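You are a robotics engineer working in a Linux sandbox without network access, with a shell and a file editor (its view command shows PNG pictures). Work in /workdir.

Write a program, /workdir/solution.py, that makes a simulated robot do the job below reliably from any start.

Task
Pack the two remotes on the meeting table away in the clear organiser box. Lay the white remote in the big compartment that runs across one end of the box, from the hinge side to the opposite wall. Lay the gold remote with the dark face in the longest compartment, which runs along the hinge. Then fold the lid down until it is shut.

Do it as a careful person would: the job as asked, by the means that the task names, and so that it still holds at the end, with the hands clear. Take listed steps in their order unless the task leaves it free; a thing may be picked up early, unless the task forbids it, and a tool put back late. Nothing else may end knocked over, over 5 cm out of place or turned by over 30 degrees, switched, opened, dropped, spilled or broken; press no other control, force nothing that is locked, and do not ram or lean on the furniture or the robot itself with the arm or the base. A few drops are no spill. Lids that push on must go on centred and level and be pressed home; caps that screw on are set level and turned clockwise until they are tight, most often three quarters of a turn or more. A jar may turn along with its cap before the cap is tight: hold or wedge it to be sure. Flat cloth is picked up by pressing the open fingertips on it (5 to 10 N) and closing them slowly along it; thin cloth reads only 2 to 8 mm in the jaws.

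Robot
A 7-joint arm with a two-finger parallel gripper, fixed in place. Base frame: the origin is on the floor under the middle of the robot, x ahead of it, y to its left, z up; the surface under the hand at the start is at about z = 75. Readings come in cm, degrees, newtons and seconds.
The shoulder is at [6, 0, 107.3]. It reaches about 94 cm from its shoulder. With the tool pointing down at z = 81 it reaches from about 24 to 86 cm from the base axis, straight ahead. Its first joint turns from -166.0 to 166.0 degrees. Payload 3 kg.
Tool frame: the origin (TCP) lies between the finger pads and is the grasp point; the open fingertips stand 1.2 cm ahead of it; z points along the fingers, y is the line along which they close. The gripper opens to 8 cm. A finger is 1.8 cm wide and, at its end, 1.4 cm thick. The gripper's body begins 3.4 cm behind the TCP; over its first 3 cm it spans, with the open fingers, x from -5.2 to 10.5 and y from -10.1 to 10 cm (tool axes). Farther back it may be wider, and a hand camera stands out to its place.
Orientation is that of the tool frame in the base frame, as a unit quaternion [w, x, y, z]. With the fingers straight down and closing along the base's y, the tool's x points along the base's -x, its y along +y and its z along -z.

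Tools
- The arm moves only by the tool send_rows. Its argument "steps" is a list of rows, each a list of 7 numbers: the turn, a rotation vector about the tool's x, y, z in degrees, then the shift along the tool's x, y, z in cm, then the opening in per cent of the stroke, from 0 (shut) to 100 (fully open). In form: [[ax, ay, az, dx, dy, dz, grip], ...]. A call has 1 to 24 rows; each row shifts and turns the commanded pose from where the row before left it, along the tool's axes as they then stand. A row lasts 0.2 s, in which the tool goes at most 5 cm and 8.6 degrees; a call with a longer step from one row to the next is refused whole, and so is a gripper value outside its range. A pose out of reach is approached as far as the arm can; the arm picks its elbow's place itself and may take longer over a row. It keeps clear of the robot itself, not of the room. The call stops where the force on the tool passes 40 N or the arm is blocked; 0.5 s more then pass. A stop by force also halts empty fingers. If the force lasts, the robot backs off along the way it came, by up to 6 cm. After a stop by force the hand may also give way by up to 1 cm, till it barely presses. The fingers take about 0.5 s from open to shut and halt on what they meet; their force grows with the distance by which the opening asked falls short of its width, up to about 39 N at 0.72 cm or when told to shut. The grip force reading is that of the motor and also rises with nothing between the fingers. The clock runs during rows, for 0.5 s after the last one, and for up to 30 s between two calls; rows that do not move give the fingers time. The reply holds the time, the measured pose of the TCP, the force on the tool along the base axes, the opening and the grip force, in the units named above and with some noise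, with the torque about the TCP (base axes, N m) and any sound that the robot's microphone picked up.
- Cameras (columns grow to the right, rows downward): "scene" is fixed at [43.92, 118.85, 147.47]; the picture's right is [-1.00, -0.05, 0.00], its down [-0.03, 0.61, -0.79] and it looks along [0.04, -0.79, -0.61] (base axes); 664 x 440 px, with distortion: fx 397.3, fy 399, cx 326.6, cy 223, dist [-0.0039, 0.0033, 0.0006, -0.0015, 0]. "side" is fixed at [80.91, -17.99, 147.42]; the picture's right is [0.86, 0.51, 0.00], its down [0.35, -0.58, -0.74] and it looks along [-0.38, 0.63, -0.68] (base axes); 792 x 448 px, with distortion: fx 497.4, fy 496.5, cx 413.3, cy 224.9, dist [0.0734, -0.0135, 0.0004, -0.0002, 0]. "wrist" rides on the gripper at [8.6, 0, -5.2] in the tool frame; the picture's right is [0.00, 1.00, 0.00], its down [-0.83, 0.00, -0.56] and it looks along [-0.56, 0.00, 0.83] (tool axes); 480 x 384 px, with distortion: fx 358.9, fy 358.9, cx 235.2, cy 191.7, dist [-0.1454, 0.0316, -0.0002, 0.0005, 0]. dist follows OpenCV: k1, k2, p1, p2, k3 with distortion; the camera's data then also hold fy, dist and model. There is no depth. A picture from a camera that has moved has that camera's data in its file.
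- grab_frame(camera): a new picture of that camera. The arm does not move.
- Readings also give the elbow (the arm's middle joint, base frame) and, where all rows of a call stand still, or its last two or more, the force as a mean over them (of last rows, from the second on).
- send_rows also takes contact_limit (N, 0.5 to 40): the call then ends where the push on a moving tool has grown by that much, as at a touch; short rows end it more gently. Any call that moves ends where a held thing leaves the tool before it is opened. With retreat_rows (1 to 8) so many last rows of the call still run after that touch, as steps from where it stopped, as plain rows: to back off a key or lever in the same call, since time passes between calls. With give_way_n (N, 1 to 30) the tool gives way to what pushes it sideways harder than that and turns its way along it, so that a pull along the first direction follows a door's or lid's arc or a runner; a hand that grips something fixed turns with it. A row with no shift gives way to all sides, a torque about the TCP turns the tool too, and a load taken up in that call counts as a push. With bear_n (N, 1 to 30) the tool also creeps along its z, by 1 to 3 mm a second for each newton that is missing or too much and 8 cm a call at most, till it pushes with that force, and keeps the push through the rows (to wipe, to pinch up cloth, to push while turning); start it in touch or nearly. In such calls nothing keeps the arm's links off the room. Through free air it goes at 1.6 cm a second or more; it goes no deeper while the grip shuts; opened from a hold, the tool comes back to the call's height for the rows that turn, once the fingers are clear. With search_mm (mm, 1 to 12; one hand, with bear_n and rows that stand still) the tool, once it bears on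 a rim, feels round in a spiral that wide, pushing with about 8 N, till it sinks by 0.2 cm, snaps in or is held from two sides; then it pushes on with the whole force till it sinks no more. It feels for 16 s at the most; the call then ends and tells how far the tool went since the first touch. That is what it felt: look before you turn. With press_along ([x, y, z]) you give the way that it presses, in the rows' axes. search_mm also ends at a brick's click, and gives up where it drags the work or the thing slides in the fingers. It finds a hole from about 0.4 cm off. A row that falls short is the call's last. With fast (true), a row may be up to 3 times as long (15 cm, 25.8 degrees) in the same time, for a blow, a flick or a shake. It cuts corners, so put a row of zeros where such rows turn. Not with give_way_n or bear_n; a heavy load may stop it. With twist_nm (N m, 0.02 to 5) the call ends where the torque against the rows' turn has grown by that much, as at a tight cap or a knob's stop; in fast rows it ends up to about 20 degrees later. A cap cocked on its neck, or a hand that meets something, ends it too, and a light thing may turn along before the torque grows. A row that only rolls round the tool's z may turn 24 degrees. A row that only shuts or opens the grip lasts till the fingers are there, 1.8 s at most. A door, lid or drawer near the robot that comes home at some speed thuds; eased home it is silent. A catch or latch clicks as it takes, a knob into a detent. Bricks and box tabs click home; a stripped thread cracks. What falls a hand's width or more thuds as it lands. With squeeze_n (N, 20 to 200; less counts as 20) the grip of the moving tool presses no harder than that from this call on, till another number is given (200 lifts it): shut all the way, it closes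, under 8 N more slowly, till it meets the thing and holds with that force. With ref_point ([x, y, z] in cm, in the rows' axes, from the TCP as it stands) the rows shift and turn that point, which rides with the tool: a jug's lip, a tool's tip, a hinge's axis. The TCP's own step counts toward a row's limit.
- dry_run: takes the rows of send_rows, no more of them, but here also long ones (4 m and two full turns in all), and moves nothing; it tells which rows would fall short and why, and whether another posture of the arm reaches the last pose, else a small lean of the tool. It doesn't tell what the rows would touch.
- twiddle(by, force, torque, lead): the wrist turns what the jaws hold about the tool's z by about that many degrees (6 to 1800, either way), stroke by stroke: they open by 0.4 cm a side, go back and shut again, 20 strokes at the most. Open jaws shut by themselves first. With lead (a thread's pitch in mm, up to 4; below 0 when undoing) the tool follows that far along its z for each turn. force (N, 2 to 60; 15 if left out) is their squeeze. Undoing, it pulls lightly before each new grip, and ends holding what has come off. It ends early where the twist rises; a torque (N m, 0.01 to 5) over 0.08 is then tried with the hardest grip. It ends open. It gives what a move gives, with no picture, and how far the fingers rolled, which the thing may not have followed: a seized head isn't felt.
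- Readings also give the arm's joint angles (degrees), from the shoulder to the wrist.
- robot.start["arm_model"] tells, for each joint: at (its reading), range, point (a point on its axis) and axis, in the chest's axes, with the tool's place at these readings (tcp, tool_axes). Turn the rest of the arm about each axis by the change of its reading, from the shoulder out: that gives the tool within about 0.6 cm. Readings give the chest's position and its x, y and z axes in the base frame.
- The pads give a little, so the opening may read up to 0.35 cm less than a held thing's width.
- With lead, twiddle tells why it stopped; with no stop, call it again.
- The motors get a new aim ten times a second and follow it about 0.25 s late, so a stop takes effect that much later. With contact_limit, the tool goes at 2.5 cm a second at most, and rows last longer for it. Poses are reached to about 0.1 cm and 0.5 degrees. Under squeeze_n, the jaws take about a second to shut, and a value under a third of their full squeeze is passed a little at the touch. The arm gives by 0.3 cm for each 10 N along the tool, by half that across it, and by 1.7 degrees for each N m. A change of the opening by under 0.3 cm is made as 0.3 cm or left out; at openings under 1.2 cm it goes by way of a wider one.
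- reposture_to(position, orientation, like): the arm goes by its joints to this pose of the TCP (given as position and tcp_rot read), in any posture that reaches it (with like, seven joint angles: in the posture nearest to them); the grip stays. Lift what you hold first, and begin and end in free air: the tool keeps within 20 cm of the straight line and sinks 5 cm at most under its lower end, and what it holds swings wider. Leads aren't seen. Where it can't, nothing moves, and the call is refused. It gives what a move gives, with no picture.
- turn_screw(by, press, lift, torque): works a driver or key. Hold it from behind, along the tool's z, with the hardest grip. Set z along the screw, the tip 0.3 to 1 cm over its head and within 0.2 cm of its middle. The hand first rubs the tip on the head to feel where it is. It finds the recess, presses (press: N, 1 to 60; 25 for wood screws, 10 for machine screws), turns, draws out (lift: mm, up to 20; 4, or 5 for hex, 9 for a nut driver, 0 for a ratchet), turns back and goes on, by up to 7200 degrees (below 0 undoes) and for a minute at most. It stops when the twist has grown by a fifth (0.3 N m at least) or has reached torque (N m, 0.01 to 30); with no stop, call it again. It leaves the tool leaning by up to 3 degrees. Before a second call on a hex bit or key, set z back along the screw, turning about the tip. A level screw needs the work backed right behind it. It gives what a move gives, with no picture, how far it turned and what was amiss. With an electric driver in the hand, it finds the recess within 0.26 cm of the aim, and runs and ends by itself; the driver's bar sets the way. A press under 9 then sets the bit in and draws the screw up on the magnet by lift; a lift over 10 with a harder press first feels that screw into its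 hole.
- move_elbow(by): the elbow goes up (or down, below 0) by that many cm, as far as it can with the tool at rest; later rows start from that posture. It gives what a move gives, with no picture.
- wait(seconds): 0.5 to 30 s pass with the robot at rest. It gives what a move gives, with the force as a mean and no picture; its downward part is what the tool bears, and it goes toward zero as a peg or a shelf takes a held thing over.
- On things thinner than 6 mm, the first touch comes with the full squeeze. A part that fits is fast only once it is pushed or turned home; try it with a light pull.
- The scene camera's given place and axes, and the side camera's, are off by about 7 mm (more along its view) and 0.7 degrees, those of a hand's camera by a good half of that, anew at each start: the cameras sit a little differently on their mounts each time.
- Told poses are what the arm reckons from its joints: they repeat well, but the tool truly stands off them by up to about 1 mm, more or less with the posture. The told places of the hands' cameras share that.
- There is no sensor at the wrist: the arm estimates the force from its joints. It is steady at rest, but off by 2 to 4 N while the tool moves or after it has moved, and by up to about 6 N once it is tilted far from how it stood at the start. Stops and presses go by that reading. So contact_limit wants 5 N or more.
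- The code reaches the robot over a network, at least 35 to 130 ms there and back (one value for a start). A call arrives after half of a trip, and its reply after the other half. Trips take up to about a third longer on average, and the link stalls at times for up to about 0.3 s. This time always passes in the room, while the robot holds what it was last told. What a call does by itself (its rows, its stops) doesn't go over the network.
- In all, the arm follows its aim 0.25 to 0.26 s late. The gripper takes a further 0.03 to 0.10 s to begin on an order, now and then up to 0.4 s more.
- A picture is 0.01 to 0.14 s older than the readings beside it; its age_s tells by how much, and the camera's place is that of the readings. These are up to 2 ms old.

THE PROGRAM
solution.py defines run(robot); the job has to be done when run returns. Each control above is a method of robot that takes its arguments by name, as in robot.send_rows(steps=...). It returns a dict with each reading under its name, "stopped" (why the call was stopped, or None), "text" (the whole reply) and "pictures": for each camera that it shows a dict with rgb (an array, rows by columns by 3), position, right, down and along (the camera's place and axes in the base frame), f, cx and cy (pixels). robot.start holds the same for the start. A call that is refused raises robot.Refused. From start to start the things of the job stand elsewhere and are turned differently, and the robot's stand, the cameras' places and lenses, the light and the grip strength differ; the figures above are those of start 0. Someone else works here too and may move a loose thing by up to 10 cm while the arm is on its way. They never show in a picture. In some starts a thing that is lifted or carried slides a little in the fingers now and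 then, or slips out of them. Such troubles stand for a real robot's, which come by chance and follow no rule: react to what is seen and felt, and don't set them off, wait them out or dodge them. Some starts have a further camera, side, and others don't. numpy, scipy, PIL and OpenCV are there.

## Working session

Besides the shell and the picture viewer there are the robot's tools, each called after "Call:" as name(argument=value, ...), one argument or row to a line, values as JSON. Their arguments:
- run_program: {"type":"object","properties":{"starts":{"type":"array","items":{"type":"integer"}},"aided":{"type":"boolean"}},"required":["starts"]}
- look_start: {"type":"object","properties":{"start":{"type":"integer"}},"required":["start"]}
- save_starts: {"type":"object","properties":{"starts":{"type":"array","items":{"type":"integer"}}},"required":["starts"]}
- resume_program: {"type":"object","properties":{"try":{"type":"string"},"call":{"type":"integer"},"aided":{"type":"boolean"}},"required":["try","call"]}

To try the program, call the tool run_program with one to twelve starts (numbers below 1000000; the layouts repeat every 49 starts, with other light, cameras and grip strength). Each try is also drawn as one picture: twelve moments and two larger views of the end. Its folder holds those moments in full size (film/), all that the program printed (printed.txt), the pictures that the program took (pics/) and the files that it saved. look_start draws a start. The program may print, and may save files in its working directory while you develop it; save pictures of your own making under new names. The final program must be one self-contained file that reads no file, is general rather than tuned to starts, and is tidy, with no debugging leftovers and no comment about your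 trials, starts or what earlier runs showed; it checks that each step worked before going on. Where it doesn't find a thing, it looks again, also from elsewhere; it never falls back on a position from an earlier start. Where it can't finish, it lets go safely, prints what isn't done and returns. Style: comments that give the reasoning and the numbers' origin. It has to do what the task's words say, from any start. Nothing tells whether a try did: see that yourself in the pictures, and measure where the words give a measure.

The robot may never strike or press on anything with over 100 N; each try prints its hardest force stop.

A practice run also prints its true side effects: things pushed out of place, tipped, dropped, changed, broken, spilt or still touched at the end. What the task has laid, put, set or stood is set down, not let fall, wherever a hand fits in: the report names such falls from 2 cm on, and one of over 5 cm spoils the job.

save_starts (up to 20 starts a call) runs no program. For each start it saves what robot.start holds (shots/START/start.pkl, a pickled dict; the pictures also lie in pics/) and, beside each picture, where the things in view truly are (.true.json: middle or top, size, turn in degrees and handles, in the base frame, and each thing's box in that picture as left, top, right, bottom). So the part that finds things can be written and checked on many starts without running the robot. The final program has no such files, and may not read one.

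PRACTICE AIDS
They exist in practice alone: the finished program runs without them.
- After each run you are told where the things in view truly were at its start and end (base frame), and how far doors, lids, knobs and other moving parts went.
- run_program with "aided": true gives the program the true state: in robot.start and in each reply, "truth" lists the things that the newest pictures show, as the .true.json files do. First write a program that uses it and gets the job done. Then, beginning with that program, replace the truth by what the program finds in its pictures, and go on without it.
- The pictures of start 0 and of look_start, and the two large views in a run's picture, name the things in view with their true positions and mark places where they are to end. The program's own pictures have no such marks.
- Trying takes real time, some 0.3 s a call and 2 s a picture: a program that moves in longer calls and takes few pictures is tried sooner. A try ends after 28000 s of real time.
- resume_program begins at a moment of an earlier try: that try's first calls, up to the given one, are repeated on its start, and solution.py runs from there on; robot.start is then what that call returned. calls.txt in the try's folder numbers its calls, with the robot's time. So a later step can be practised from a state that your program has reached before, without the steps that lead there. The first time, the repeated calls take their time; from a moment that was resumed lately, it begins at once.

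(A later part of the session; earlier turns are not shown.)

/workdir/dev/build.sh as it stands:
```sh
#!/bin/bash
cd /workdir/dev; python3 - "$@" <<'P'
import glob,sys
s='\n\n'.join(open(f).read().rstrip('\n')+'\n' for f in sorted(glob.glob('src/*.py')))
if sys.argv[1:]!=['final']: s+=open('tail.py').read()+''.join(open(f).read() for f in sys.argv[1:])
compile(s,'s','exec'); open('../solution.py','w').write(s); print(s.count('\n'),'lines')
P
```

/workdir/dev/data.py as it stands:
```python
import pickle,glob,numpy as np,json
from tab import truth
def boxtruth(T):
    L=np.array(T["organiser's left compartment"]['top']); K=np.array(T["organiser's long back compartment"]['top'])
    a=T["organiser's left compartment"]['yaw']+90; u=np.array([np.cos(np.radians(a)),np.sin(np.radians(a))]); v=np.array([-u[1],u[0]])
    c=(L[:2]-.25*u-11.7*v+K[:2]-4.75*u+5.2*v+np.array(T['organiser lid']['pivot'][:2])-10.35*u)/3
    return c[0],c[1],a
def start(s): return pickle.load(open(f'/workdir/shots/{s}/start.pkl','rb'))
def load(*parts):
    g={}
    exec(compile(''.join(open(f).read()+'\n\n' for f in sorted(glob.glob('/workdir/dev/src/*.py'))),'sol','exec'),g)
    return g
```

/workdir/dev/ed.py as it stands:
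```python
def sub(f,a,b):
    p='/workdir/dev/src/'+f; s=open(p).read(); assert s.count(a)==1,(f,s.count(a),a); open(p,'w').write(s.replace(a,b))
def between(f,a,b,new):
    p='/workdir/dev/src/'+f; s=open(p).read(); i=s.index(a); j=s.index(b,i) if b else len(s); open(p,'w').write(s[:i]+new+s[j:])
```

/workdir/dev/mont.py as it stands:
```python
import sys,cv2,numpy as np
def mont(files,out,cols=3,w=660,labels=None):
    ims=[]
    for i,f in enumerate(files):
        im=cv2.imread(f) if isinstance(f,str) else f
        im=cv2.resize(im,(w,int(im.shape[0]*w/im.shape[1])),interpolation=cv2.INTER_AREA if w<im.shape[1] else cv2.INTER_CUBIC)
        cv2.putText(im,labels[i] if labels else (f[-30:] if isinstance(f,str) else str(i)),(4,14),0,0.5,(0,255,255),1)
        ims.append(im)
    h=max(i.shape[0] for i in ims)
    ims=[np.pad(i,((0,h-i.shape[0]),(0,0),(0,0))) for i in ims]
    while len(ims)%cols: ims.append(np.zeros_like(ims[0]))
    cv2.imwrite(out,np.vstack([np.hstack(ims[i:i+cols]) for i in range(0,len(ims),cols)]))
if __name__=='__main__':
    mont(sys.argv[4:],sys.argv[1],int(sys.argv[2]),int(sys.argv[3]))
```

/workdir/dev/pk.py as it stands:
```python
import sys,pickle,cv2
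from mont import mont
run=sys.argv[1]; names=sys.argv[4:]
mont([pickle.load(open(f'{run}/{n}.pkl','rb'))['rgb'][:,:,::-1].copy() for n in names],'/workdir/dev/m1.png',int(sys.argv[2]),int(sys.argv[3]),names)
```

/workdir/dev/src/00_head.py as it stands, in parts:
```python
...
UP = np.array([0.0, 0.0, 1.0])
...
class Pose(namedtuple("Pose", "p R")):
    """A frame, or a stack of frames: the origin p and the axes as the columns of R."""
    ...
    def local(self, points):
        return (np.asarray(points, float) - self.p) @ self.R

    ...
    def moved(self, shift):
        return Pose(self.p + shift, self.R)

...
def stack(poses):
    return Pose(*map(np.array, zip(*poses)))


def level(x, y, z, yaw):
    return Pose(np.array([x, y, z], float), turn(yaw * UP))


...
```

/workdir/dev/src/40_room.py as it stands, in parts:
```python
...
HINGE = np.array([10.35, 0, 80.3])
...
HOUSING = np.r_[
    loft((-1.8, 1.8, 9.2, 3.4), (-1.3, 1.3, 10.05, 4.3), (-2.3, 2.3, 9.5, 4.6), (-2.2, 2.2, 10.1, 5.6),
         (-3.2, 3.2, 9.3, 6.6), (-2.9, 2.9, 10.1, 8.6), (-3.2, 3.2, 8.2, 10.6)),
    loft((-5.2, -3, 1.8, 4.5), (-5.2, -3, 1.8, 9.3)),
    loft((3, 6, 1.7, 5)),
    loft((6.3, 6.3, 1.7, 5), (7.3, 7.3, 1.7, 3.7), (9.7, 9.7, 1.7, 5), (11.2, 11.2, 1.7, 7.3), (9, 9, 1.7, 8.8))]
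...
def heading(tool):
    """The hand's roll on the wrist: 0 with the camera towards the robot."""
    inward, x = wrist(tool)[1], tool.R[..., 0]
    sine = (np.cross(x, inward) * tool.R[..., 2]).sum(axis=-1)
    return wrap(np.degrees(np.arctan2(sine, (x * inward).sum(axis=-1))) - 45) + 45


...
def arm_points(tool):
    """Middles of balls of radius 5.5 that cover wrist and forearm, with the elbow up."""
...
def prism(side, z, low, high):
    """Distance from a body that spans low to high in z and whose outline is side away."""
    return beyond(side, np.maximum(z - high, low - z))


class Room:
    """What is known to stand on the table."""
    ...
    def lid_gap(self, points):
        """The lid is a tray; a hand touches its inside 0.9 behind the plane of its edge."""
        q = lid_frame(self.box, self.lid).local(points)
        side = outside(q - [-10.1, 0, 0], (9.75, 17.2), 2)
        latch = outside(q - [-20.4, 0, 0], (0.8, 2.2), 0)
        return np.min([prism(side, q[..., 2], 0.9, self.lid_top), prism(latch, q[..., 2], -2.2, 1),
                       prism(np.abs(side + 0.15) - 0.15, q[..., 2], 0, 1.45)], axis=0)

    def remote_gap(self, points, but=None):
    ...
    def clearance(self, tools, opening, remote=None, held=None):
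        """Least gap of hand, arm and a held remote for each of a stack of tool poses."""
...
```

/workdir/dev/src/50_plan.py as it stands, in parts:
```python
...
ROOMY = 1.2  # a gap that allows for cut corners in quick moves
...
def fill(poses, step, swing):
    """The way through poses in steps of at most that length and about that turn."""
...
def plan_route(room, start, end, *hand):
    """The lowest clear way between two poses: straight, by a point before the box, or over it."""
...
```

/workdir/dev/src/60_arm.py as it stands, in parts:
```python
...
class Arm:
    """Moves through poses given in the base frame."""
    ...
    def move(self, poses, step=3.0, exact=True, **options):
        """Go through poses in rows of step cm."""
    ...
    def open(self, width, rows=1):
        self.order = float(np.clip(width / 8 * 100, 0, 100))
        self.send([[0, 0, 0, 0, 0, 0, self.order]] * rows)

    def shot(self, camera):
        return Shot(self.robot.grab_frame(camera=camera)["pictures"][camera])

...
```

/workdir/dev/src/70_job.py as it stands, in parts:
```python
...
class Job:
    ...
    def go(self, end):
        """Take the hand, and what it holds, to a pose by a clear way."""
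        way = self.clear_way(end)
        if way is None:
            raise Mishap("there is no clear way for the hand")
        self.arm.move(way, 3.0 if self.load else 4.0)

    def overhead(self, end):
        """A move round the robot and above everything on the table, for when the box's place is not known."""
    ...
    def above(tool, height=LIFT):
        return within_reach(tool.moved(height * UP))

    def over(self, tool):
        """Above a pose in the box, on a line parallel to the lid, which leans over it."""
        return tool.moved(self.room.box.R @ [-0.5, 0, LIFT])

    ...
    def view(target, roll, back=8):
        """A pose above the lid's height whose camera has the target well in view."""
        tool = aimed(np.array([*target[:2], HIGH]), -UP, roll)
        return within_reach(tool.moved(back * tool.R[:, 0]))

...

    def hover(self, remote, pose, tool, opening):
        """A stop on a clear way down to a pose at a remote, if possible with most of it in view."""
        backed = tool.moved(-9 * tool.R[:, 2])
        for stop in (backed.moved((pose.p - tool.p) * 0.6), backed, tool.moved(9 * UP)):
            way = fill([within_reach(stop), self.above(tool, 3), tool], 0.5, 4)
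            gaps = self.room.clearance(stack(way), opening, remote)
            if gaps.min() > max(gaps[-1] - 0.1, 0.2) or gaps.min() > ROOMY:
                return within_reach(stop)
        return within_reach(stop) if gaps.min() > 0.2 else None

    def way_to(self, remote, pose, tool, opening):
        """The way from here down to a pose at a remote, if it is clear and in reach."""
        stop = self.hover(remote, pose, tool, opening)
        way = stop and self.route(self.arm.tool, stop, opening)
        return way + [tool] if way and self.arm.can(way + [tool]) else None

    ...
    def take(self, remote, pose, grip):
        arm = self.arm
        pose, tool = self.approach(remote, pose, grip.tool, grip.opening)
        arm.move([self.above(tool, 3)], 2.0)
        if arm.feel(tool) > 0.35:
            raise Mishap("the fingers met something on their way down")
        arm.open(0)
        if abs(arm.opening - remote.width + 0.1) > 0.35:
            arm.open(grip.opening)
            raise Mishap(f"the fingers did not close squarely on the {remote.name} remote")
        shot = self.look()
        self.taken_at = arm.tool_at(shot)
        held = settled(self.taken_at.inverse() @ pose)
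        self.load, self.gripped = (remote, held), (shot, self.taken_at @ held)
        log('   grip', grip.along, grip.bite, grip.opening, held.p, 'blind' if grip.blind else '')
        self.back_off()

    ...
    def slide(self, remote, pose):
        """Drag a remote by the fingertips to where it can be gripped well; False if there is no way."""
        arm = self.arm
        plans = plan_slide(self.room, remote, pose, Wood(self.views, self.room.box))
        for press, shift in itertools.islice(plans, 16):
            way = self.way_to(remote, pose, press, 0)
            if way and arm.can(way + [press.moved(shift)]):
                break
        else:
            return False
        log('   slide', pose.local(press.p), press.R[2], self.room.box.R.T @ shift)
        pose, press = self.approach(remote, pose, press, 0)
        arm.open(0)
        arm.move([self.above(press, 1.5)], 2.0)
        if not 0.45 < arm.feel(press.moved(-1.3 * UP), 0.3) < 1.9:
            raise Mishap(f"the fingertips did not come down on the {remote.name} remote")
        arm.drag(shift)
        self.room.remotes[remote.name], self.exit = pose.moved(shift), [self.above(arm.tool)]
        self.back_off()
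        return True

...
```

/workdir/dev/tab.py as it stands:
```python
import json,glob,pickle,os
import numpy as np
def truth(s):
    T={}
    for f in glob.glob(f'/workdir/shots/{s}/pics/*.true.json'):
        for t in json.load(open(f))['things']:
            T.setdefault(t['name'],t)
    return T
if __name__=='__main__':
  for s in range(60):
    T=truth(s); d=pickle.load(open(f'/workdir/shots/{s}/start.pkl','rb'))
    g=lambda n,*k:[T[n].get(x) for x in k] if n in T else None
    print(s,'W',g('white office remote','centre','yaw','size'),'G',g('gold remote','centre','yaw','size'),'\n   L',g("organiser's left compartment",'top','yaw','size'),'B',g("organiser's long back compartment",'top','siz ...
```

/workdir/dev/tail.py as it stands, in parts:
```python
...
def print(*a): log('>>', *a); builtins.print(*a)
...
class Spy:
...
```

View /workdir/runs/044_start128/film.png

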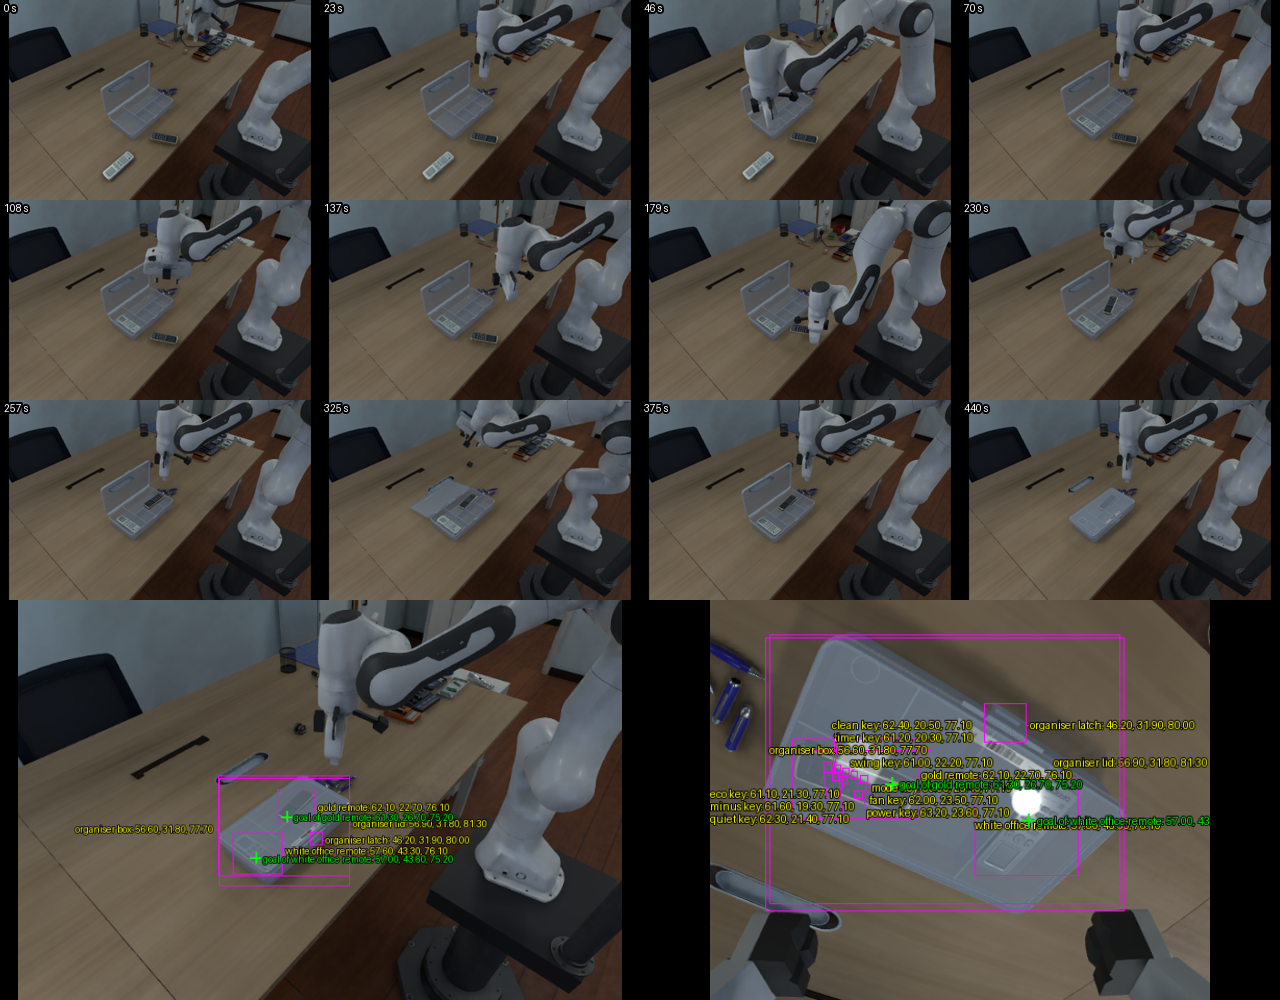

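```bash
cd /workdir/dev; grep -E "^#1(2[0-9]|3[0-9]|4[01]) |examine free|   lid " ../runs/044_start128/log.txt | sed -n '/#120/,/#141/p' | cut -c1-220; grep -E "^ *13[6-9]" ../runs/044_start128/calls.txt | cut -c1-400; python3 pk.py ../runs 3 420 044_start128/p140_wrist $(cd ../runs; ls 044_start128/p1[23]*wrist.pkl | tail -2 | sed 's/.pkl//')
```

```text
#120 t249.0  reposture<untwist<inspect n8 p[57.01, 28.83, 115.04] F[0.3, -0.3, -0.3] w0.0 q[44, -10, -14, 131, 4, 26, -59]   
#121 t250.9 reposture_to reposture<reposture<untwist<inspect n0 p[45.15, 22.1, 115.0] F[0.7, -1.5, 1.7] w0.0 q[30, -20, 0, 128, 0, 72, -45]   
#123 t253.1  go<inspect n8 p[47.13, 24.77, 107.04] F[0.6, -0.9, 0.3] w0.0 q[25, -11, 6, 131, 1, 60, -1]   
#124 t254.3  open<inspect n1 p[47.14, 24.75, 107.0] F[0.9, 0.1, 0.9] w8.01 q[25, -11, 6, 131, 1, 60, -1]   
#125 pic wrist look<inspect
   lid seen 86.0
#126 pic scene fixed_shots<find<advance
#127 pic side fixed_shots<find<advance
#129 t263.7  looks_at<examine<find<advance n2 p[49.61, 20.1, 106.95] F[1.8, -0.7, -0.4] w8.01 q[22, -11, 3, 132, 1, 60, -1]   
#130 pic wrist look<looks_at<examine<find<advance
#132 t268.4  looks_at<examine<find<advance n14 p[58.22, 15.61, 106.98] F[-0.2, 0.5, 1.2] w8.01 q[21, 0, -4, 119, 0, 62, -83]   
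#133 pic wrist look<looks_at<examine<find<advance
   examine free gold 0.8255789 (array([-1.91, -7.97, 82.38]), array([-0.02,  0.12,  0.99])) 
#136 t294.3  open<approach<take<pack<advance n1 p[58.2, 15.63, 106.98] F[-0.2, 0.6, 1.0] w6.71 q[21, 0, -4, 119, 0, 62, -83]   
#138 t299.5  go<approach<take<pack<advance n22 p[55.02, 16.68, 96.46] F[1.0, 0.4, 1.8] w6.71 q[21, 4, -4, 130, 9, 49, 38]   
#139 t302.5  go<approach<take<pack<advance n12 p[56.36, 17.18, 91.25] F[1.5, -0.4, 1.0] w6.71 q[22, 12, -6, 127, 16, 46, 97]   
     lid 96.6 box [58.4 31. ] 0 | [ 0.4 11.4 76.1] 1 0 | [-1.8 -8.1 81.2] 88 0
#140 pic wrist look<approach<take<pack<advance
#141 t303.8  take<pack<advance n3 p[56.3, 17.17, 85.28] F[0.1, 0.8, 2.2] w6.71 q[22, 20, -5, 128, 20, 38, 93]   
136 294.3 s send_rows
137 294.6 s dry_run
138 299.5 s send_rows
139 302.5 s send_rows
```

View /workdir/dev/m1.png

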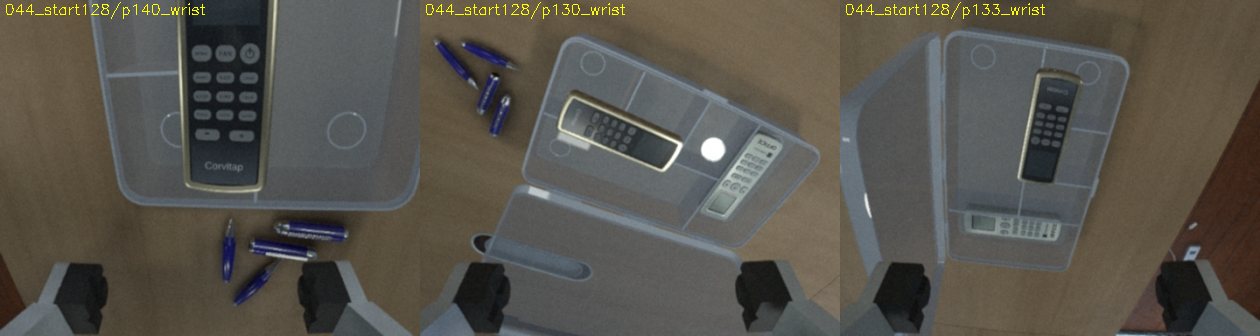

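```bash
cd /workdir/dev; export OMP_NUM_THREADS=1 OPENBLAS_NUM_THREADS=1
cat > t46.py <<'E'
from data import *
g=load(); globals().update(g)
np.set_printoptions(precision=2,suppress=True,linewidth=200)
def tool(n):
    r=pickle.load(open(f'/workdir/runs/044_start128/p{n}_wrist.pkl','rb'))['reading']; w,x,y,z=r['tcp_rot']
    return Pose(np.array(r['position']),Rotation.from_quat([x,y,z,w]).as_matrix())
a,b=tool(133),tool(140)
box=level(58.42,31.0,0,0); room=Room(box,86)
print(heading(a),heading(b),b.R)
way=plan_route(room,a,b,6.7)
for w in way: print(box.local(w.p),heading(w))
for i,t in enumerate(fill([a]+way,4,6)):
    H=t(HOUSING); gp=room.lid_gap(H); A=arm_points(stack([t]))[0]; ga=room.lid_gap(A)-5.5
    print(i+1,box.local(t.p),'%.0f'%heading(t),'%.2f'%gp.min(),HOUSING[gp.argmin()],box.local(H[gp.argmin()]),'arm %.2f'%ga.min(),ga.argmin())
E
python3 t46.py
```

```text
83.17398515625393 -108.53881918364661 [[ 0.05  0.99 -0.12]
 [ 0.99 -0.03  0.15]
 [ 0.15 -0.12 -0.98]]
[ -5.06 -13.82  91.25] -109.43319577188629
[ -2.06 -13.82  91.25] -108.53881918364661
1 [ -0.35 -15.34 106.5 ] 77 9.70 [ 0.9 -9.2 -3.4] [  8.92 -15.6  109.82] arm 15.52 1
2 [ -0.49 -15.29 106.03] 72 9.21 [-0.9 -9.2 -3.4] [  8.77 -14.69 109.32] arm 15.07 1
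3 [ -0.64 -15.25 105.55] 66 8.70 [-1.8 -9.2 -3.4] [  8.77 -14.7  108.81] arm 14.63 1
4 [ -0.79 -15.2  105.07] 60 8.20 [-1.8 -9.2 -3.4] [  8.64 -15.61 108.29] arm 14.22 1
5 [ -0.94 -15.15 104.6 ] 54 7.76 [-1.8 -9.2 -3.4] [  8.42 -16.51 107.76] arm 13.83 1
6 [ -1.08 -15.1  104.12] 48 7.43 [-1.8 -9.2 -3.4] [  8.11 -17.41 107.22] arm 13.46 1
7 [ -1.23 -15.06 103.64] 42 7.23 [-1.8 -9.2 -3.4] [  7.7  -18.28 106.68] arm 13.12 1
8 [ -1.38 -15.01 103.17] 36 7.17 [-1.8 -9.2 -3.4] [  7.21 -19.12 106.14] arm 12.80 1
9 [ -1.53 -14.96 102.69] 31 7.25 [-1.8 -9.2 -3.4] [  6.62 -19.92 105.6 ] arm 12.52 1
10 [ -1.67 -14.91 102.21] 25 7.45 [-1.8  -8.23 -3.4 ] [  5.31 -19.95 105.12] arm 12.27 1
11 [ -1.82 -14.87 101.74] 19 7.76 [-1.8  -7.26 -3.4 ] [  4.07 -19.81 104.64] arm 12.05 1
12 [ -1.97 -14.82 101.26] 13 7.63 [-5.2 -1.8 -4.5] [  3.63 -13.97 105.56] arm 11.86 1
13 [ -2.11 -14.77 100.78] 7 7.30 [-5.2 -1.8 -4.5] [  3.58 -14.49 105.03] arm 11.71 1
14 [ -2.26 -14.72 100.31] 1 7.04 [-5.2 -1.8 -4.5] [  3.47 -15.02 104.5 ] arm 11.58 1
15 [ -2.41 -14.68  99.83] -4 6.86 [-5.2 -1.8 -4.5] [  3.31 -15.55 103.97] arm 11.49 1
16 [ -2.56 -14.63  99.35] -10 6.79 [-5.2 -1.8 -4.5] [  3.09 -16.07 103.43] arm 11.42 1
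17 [ -2.7  -14.58  98.88] -16 6.82 [-5.2 -0.9 -4.5] [  2.79 -15.68 102.97] arm 11.17 0
18 [ -2.85 -14.53  98.4 ] -22 6.70 [-5.2  1.8 -4.5] [  2.76 -13.49 102.64] arm 10.87 0
19 [ -3.   -14.49  97.92] -28 6.53 [-5.2  1.8 -4.5] [  2.74 -14.01 102.09] arm 10.58 0
20 [ -3.15 -14.44  97.45] -34 6.20 [-2.2 10.1 -5.6] [  2.19  -5.87 103.48] arm 10.30 0
21 [ -3.29 -14.39  96.97] -39 5.83 [-2.2 10.1 -5.6] [  2.96  -6.39 102.9 ] arm 10.03 0
22 [ -3.44 -14.34  96.49] -45 5.61 [-3.2  9.3 -6.6] [  4.25  -8.27 103.14] arm 9.77 0
23 [ -3.59 -14.3   96.02] -51 4.85 [-3.2  9.3 -6.6] [  4.77  -9.01 102.54] arm 9.53 0
24 [ -3.73 -14.25  95.54] -57 4.17 [-3.2  9.3 -6.6] [  5.21  -9.81 101.91] arm 9.29 0
25 [ -3.88 -14.2   95.06] -63 3.60 [-3.2  9.3 -6.6] [  5.56 -10.67 101.28] arm 9.07 0
26 [ -4.03 -14.15  94.59] -69 3.20 [-3.2  9.3 -6.6] [  5.82 -11.57 100.64] arm 8.86 0
27 [ -4.18 -14.11  94.11] -74 2.79 [-3.05  9.7  -7.6 ] [  6.33 -12.29 101.  ] arm 8.67 0
28 [ -4.32 -14.06  93.63] -80 2.49 [-2.9 10.1 -8.6] [  6.81 -13.1  101.35] arm 8.49 0
29 [ -4.47 -14.01  93.16] -86 2.21 [-2.9 10.1 -8.6] [  6.83 -14.14 100.68] arm 8.33 0
30 [ -4.62 -13.96  92.68] -92 2.22 [-2.9 10.1 -8.6] [  6.74 -15.2  100.01] arm 8.18 0
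31 [ -4.77 -13.92  92.2 ] -98 2.47 [-2.9 10.1 -8.6] [  6.54 -16.25  99.35] arm 8.05 0
32 [ -4.91 -13.87  91.73] -104 2.84 [-2.9 10.1 -8.6] [  6.23 -17.3   98.69] arm 7.94 0
33 [ -5.06 -13.82  91.25] -109 3.02 [ 2.9 10.1 -8.6] [  6.11 -12.58  98.87] arm 7.84 0
34 [ -2.06 -13.82  91.25] -109 0.29 [-1.93 10.1  -8.6 ] [  8.86 -17.36  98.17] arm 5.11 0
```

```bash
cd /workdir/dev; cat > x50.py <<'E'

def run(robot):
    r = Spy(robot); arm = Arm.__new__(Arm); arm.robot = r; arm.reading = robot.start; arm.order = 6.7/8*100
    box = level(58.42, 31.0, 0, 0); room = Room(box, 86)
    R = Rotation.from_matrix([[0.05,0.99,-0.12],[0.99,-0.03,0.15],[0.15,-0.12,-0.98]]).as_matrix()
    end = Pose(np.array([56.36,17.18,91.25]), R)
    arm.move([end.moved([-3,0,0])], 4.0)
    for du in (-2,-1.5,-1,-0.7,-0.4,-0.2,0,0.2,0.4):
        arm.move([end.moved([du,0,0])], 0.2)
        print(du, 'gap %.2f' % room.lid_gap(arm.tool(HOUSING)).min(), 'lid', r.T['organiser lid'].get('now'))
    arm.shot('scene'); arm.shot('side')
E
./build.sh x50.py
```

```text
1687 lines
```

Call:
resume_program(
  try="044_start128",
  call=138,
  aided=true,
)

```text
start 128: the program ran to its end; ended at 312 s after 12 calls; force stops 0; side effects: none; picture: runs/045_start128/film.png
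truly, at the start (base frame, cm): white office remote middle [44.2, 61.8, 75.9], turned -2.0 degrees; organiser's left compartment top [58.7, 42.7, 75.2], turned -90.0 degrees; gold remote middle [38.0, 36.8, 75.9], turned 117.0 degrees; organiser's long back compartment top [63.2, 25.8, 75.2], turned -90.0 degrees; organiser lid middle [69.1, 31.0, 90.4], turned to 86.0 degrees (shut 0.0, open 191.0); organiser latch middle [67.0, 31.0, 101.0], turned to 26.0 degrees (shut 0.0, open 80.0)
truly, at the end (base frame, cm): white office remote middle [58.8, 42.4, 76.1], turned -89.0 degrees; organiser's left compartment top [58.8, 42.7, 75.2], turned -90.0 degrees; gold remote middle [56.6, 22.9, 81.2], turned -2.0 degrees; organiser's long back compartment top [63.2, 25.8, 75.2], turned -90.0 degrees; organiser lid middle [70.7, 31.0, 90.3], turned to 94.8 degrees (shut 0.0, open 191.0); plus key middle [57.4, 19.5, 82.2], slid to -0.0 (shut 0.0, open 0.1); minus key middle [55.6, 19.6, 82.2], slid to -0.0 (shut 0.0, open 0.1); clean key middle [56.5, 20.7, 82.2], slid to -0.0 (shut 0.0, open 0.1); lock key middle [57.7, 20.6, 82.2], slid to -0.0 (shut 0.0, open 0.1); timer key middle [55.4, 20.7, 82.2], slid to -0.0 (shut 0.0, open 0.1); quiet key middle [56.5, 21.6, 82.2], slid to -0.0 (shut 0.0, open 0.1); light key middle [57.7, 21.6, 82.2], slid to -0.0 (shut 0.0, open 0.1); eco key middle [55.4, 21.7, 82.2], slid to -0.0 (shut 0.0, open 0.1); sleep key middle [56.6, 22.6, 82.2], slid to -0.0 (shut 0.0, open 0.1); turbo key middle [57.7, 22.5, 82.2], slid to -0.0 (shut 0.0, open 0.1); swing key middle [55.4, 22.6, 82.2], slid to -0.0 (shut 0.0, open 0.1)
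truly, parts that move: organiser lid turns from 0 (shut) to 191 (open) degrees: 86 at the start, 86 to 94.8 on the way, 94.8 at the end; organiser latch turns from 0 (shut) to 80 (open) degrees: 26 at the start, 26 to 26 on the way, 26 at the end; timer key slides from 0 (shut) to 1 (open) mm: -0 at the start, -0 to -0 on the way, -0 at the end; eco key slides from 0 (shut) to 1 (open) mm: -0 at the start, -0 to -0 on the way, -0 at the end; swing key slides from 0 (shut) to 1 (open) mm: -0 at the start, -0 to -0 on the way, -0 at the end; minus key slides from 0 (shut) to 1 (open) mm: -0 at the start, -0 to -0 on the way, -0 at the end; mode key slides from 0 (shut) to 1 (open) mm: -0 at the start, -0 to -0 on the way, -0 at the end; clean key slides from 0 (shut) to 1 (open) mm: -0 at the start, -0 to -0 on the way, -0 at the end
-2 gap 2.01 lid 86.1
-1.5 gap 1.71 lid 86.1
-1 gap 1.16 lid 86.1
-0.7 gap 0.93 lid 86.1
-0.4 gap 0.75 lid 86.5
-0.2 gap 0.38 lid 87.6
0 gap 0.31 lid 88.0
0.2 gap 0.12 lid 88.3
0.4 gap 0.21 lid 90.8
```

```bash
cd /workdir/dev; export OMP_NUM_THREADS=1 OPENBLAS_NUM_THREADS=1
python3 - <<'E'
from ed import *
sub('40_room.py','''        """The lid is a tray; a hand touches its inside 0.9 behind the plane of its edge."""
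''','''        """The lid is a tray; a hand touches its inside 0.9 behind the plane of its edge.

        Its thin wall can pass between the hand's points, and the least push on it far from
        the hinge tips the lid; so the wall counts as nearer, by 0.6 at the front edge.
        """
''')
sub('40_room.py','''        return np.min([prism(side, q[..., 2], 0.9, self.lid_top), prism(latch, q[..., 2], -2.2, 1),
                       prism(np.abs(side + 0.15) - 0.15, q[..., 2], 0, 1.45)], axis=0)
''','''        wall = prism(np.abs(side + 0.15) - 0.15, q[..., 2], 0, 1.45) + 0.03 * np.clip(q[..., 0], -20, 0)
        return np.min([prism(side, q[..., 2], 0.9, self.lid_top), prism(latch, q[..., 2], -2.2, 1), wall], axis=0)
''')
sub('70_job.py','''        self.arm.move(way, 3.0 if self.load else 4.0)

''','''        # The last leg into a tight place is crept, as a brush at speed would send the lid over.
        tight = self.room.clearance(stack([end]), self.arm.opening, *(self.load or ()))[0] < ROOMY
        self.arm.move(way[:-1] if tight else way, 3.0 if self.load else 4.0)
        if tight:
            self.arm.move([end], 1.0)

''')
between('70_job.py','    def hover(self','    def way_to(','''    def hover(self, remote, pose, tool, opening):
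        """A stop on the roomiest way down to a pose at a remote, if possible with most of it in view."""
        backed, box = tool.moved(-9 * tool.R[:, 2]), self.room.box
        off_lid = 3 * box.R[:, 0] * np.sign(box.local(tool.p)[0] - HINGE[0])
        middled = backed.moved((pose.p - tool.p) * 0.6)
        options = []
        for stop in map(within_reach, (middled, middled.moved(off_lid), backed, tool.moved(9 * UP))):
            way = fill([stop, stop, self.above(tool, 3), tool], 0.5, 4)
            gaps = self.room.clearance(stack(way), opening, remote)
            if gaps.min() > 0.2:
                options.append((round(np.minimum(gaps[:10], 1).mean(), 1), stop))
        return max(options, key=lambda option: option[0], default=(0, None))[1]

''')
sub('70_job.py','''        arm.move([self.above(tool, 3)], 2.0)''','''        arm.move([self.above(tool, 3)], 1.5)''')
sub('70_job.py','''        arm.move([self.above(press, 1.5)], 2.0)''','''        arm.move([self.above(press, 1.5)], 1.5)''')
E
./build.sh; python3 t46.py | tail -3; ls t*.py | tr '\n' ' '; grep -l "plan_slide\|Job(" t*.py
```

```text
1687 lines
32 [ -4.91 -13.87  91.73] -104 2.28 [-2.9 10.1 -8.6] [  6.23 -17.3   98.69] arm 7.34 0
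33 [ -5.06 -13.82  91.25] -109 2.46 [ 2.9 10.1 -8.6] [  6.11 -12.58  98.87] arm 7.24 0
34 [ -2.06 -13.82  91.25] -109 -0.25 [-1.93 10.1  -8.6 ] [  8.86 -17.36  98.17] arm 4.51 0
t1.py t10.py t11.py t12.py t13.py t14.py t15.py t16.py t17.py t18.py t19.py t2.py t20.py t21.py t22.py t23.py t24.py t25.py t26.py t27.py t28.py t29.py t3.py t30.py t31.py t32.py t33.py t4.py t40.py t41.py t42.py t43.py t44.py t45.py t46.py t5.py t6.py t7.py t8.py t9.py tab.py tail.py t13.py
```

Call:
resume_program(
  try="044_start128",
  call=124,
  aided=true,
)

```text
start 128: the program crashed; ended at 254 s after 0 calls; force stops 0; side effects: none; picture: runs/046_start128/film.png
truly, at the start (base frame, cm): white office remote middle [44.2, 61.8, 75.9], turned -2.0 degrees; organiser's left compartment top [58.7, 42.7, 75.2], turned -90.0 degrees; gold remote middle [38.0, 36.8, 75.9], turned 117.0 degrees; organiser's long back compartment top [63.2, 25.8, 75.2], turned -90.0 degrees; organiser lid middle [69.1, 31.0, 90.4], turned to 86.0 degrees (shut 0.0, open 191.0); organiser latch middle [67.0, 31.0, 101.0], turned to 26.0 degrees (shut 0.0, open 80.0)
truly, at the end (base frame, cm): white office remote middle [58.8, 42.4, 76.1], turned -89.0 degrees; organiser's left compartment top [58.8, 42.7, 75.2], turned -90.0 degrees; gold remote middle [56.6, 22.9, 81.2], turned -2.0 degrees; organiser's long back compartment top [63.2, 25.8, 75.2], turned -90.0 degrees; organiser lid middle [69.1, 31.0, 90.4], turned to 86.1 degrees (shut 0.0, open 191.0); organiser latch middle [67.1, 31.0, 101.0], turned to 26.0 degrees (shut 0.0, open 80.0); mode key middle [55.5, 23.8, 82.2], slid to -0.0 (shut 0.0, open 0.1); swing key middle [55.4, 22.6, 82.2], slid to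 -0.0 (shut 0.0, open 0.1); eco key middle [55.4, 21.7, 82.2], slid to -0.0 (shut 0.0, open 0.1); timer key middle [55.4, 20.7, 82.2], slid to -0.0 (shut 0.0, open 0.1); fan key middle [56.6, 23.7, 82.2], slid to -0.0 (shut 0.0, open 0.1); sleep key middle [56.6, 22.6, 82.2], slid to -0.0 (shut 0.0, open 0.1); minus key middle [55.6, 19.6, 82.2], slid to -0.0 (shut 0.0, open 0.1); quiet key middle [56.5, 21.6, 82.2], slid to -0.0 (shut 0.0, open 0.1); clean key middle [56.5, 20.7, 82.2], slid to -0.0 (shut 0.0, open 0.1); power key middle [57.8, 23.7, 82.2], slid to -0.0 (shut 0.0, open 0.1)
truly, parts that move: organiser lid turns from 0 (shut) to 191 (open) degrees: 86 at the start, 86 to 86.1 on the way, 86.1 at the end; organiser latch turns from 0 (shut) to 80 (open) degrees: 26 at the start, 26 to 26 on the way, 26 at the end; timer key slides from 0 (shut) to 1 (open) mm: -0 at the start, -0 to -0 on the way, -0 at the end; eco key slides from 0 (shut) to 1 (open) mm: -0 at the start, -0 to -0 on the way, -0 at the end; swing key slides from 0 (shut) to 1 (open) mm: -0 at the start, -0 to -0 on the way, -0 at the end; minus key slides from 0 (shut) to 1 (open) mm: -0 at the start, -0 to -0 on the way, -0 at the end; mode key slides from 0 (shut) to 1 (open) mm: -0 at the start, -0 to -0 on the way, -0 at the end; clean key slides from 0 (shut) to 1 (open) mm: -0 at the start, -0 to -0 on the way, -0 at the end
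Traceback (most recent call last):
  File "solution.py", line 1687, in run
    _run(Spy(robot))
    ~~~~^^^^^^^^^^^^
  File "solution.py", line 1623, in run
    job = Job(robot)
  File "solution.py", line 1073, in __init__
    self.arm = Arm(robot)
               ~~~^^^^^^^
  File "solution.py", line 980, in __init__
    self.from_camera = Shot(robot.start["pictures"]["wrist"]).told.inverse() @ self.tool
                            ~~~~~~~~~~~~~~~~~~~~~~~^^^^^^^^^
KeyError: 'wrist'
```

```bash
cd /workdir; ls; ls dev dev/src; wc -l dev/src/*; cat dev/build.sh; cat dev/tail.py
```

```text
dev
pics
runs
shots
solution.py
start0
dev:
base.py
boxes.pkl
build.sh
data.py
e1.py
e2.py
e3.py
e4.py
e5.py
e6.py
e7.py
e8.py
e9.py
ed.py
fix.pkl
g1.npy
kin.py
lay.py
lg.sh
m1.png
m2.png
m3.png
mont.py
opt1.py
opt2.py
ov1.py
pk.py
say.txt
sm.py
src
t1.py
t10.py
t11.py
t12.py
t13.py
t14.py
t15.py
t16.py
t17.py
t18.py
t19.py
t2.py
t20.py
t21.py
t22.py
t23.py
t24.py
t25.py
t26.py
t27.py
t28.py
t29.py
t3.py
t30.py
t31.py
t32.py
t33.py
t4.py
t40.py
t41.py
t42.py
t43.py
t44.py
t45.py
t46.py
t5.py
t6.py
t7.py
t8.py
t9.py
tab.py
tail.py
util.py
vis.py
w0.npy
x1.py
x2.py
x3.py
x4.py
x5.py
x50.py
x6.py
x7.py
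x8.py

dev/src:
00_head.py
10_shots.py
20_box.py
30_remotes.py
40_room.py
50_plan.py
60_arm.py
70_job.py
   97 dev/src/00_head.py
  101 dev/src/10_shots.py
  105 dev/src/20_box.py
  141 dev/src/30_remotes.py
  188 dev/src/40_room.py
  277 dev/src/50_plan.py
  142 dev/src/60_arm.py
  565 dev/src/70_job.py
 1616 total
#!/bin/bash
cd /workdir/dev; python3 - "$@" <<'P'
import glob,sys
s='\n\n'.join(open(f).read().rstrip('\n')+'\n' for f in sorted(glob.glob('src/*.py')))
if sys.argv[1:]!=['final']: s+=open('tail.py').read()+''.join(open(f).read() for f in sys.argv[1:])
compile(s,'s','exec'); open('../solution.py','w').write(s); print(s.count('\n'),'lines')
P


# ---- development wrapper
import pickle, time, traceback, builtins
_run = run
np.set_printoptions(precision=2, suppress=True, linewidth=220)
_log = open('log.txt', 'w')
def log(*a): builtins.print(*a, file=_log, flush=True)
def print(*a): log('>>', *a); builtins.print(*a)
NAMES = ('white office remote', 'gold remote')
class Spy:
    def __init__(s, robot):
        s.r = robot; s.start = robot.start; s.Refused = robot.Refused; s.n = 0; s.last = robot.start; s.T = {}; s.note(robot.start); s.prev = ''
    def note(s, o):
        tr = o.get('truth')
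        if tr:
            for t in (tr['things'] if isinstance(tr, dict) and 'things' in tr else tr): s.T[t['name']] = t
    def box(s):
        T = s.T; L = np.array(T["organiser's left compartment"]['top']); K = np.array(T["organiser's long back compartment"]['top'])
        a = T["organiser's left compartment"]['yaw'] + 90; u = np.array([np.cos(np.radians(a)), np.sin(np.radians(a))]); v = np.array([-u[1], u[0]])
        c = (L[:2] - .25 * u - 11.7 * v + K[:2] - 4.75 * u + 5.2 * v + np.array(T['organiser lid']['pivot'][:2]) - 10.35 * u) / 3
        return level(c[0], c[1], 0, a)
    def __getattr__(s, name):
        def call(**kw):
            try: o = getattr(s.r, name)(**kw)
            except s.Refused as e:
                log('REFUSED', name, e); raise
            s.n += 1; s.note(o)
            who = '<'.join(f.name for f in traceback.extract_stack()[-2:1:-1] if f.name not in ('send', 'run', '<module>', '_run', 'g', 'shot', 'move'))[:50]
            if name == 'grab_frame':
                d = dict(o['pictures'][kw['camera']]); d['reading'] = {k: v for k, v in s.last.items() if k not in ('pictures', 'truth')}; d['truth'] = dict(s.T); d['who'] = who
                pickle.dump(d, open(f"p{s.n:03d}_{kw['camera']}.pkl", 'wb'))
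                log(f"#{s.n} pic {kw['camera']} {who}")
            elif name == 'dry_run':
                if 'every row' not in o['text']: log(f"#{s.n} dry {o['text'][:260]}")
            else:
                s.last = o
                log(f"#{s.n} t{o.get('t')} {name if name != 'send_rows' else ''} {who} n{len(kw.get('steps', []))} p{o['position']} F{o['ft_force']} w{o['grip_width']} q{np.round(o['joint angles']).astype(int).tolist()} {(o['stopped'] or '')[:70]}", o.get('heard') or '', list(o.get('pictures') or []) if s.n < 6 else '')
                if s.T:
                    try:
                        B = s.box(); L = s.T.get('organiser lid', {})
                        line = f"     lid {L.get('now')} box {B.p[:2].round(1)} {B.yaw:.0f}" + ''.join(f" | {B.local(s.T[k]['centre']).round(1)} {wrap(s.T[k].get('yaw') + 90 - B.yaw):.0f} {s.T[k].get('tilt')}" for k in NAMES if k in s.T)
                    except KeyError as e: line = f'     no {e}'
                    if line != s.prev: log(line)
                    s.prev = line
            return o
        return call
def _wrap(name):
    f = getattr(Job, name)
    def g(self, *a, **k):
        t = time.time(); r = f(self, *a, **k)
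        log(f'== {name} box {self.room.box.p[:2]} {self.room.box.yaw:.2f} fix {self.fix} {time.time() - t:.1f}s', r if name == 'refit_box' else '')
        return r
    setattr(Job, name, g)
for _n in ('survey', 'refit_box'): _wrap(_n)
def run(robot):
    _run(Spy(robot))
```

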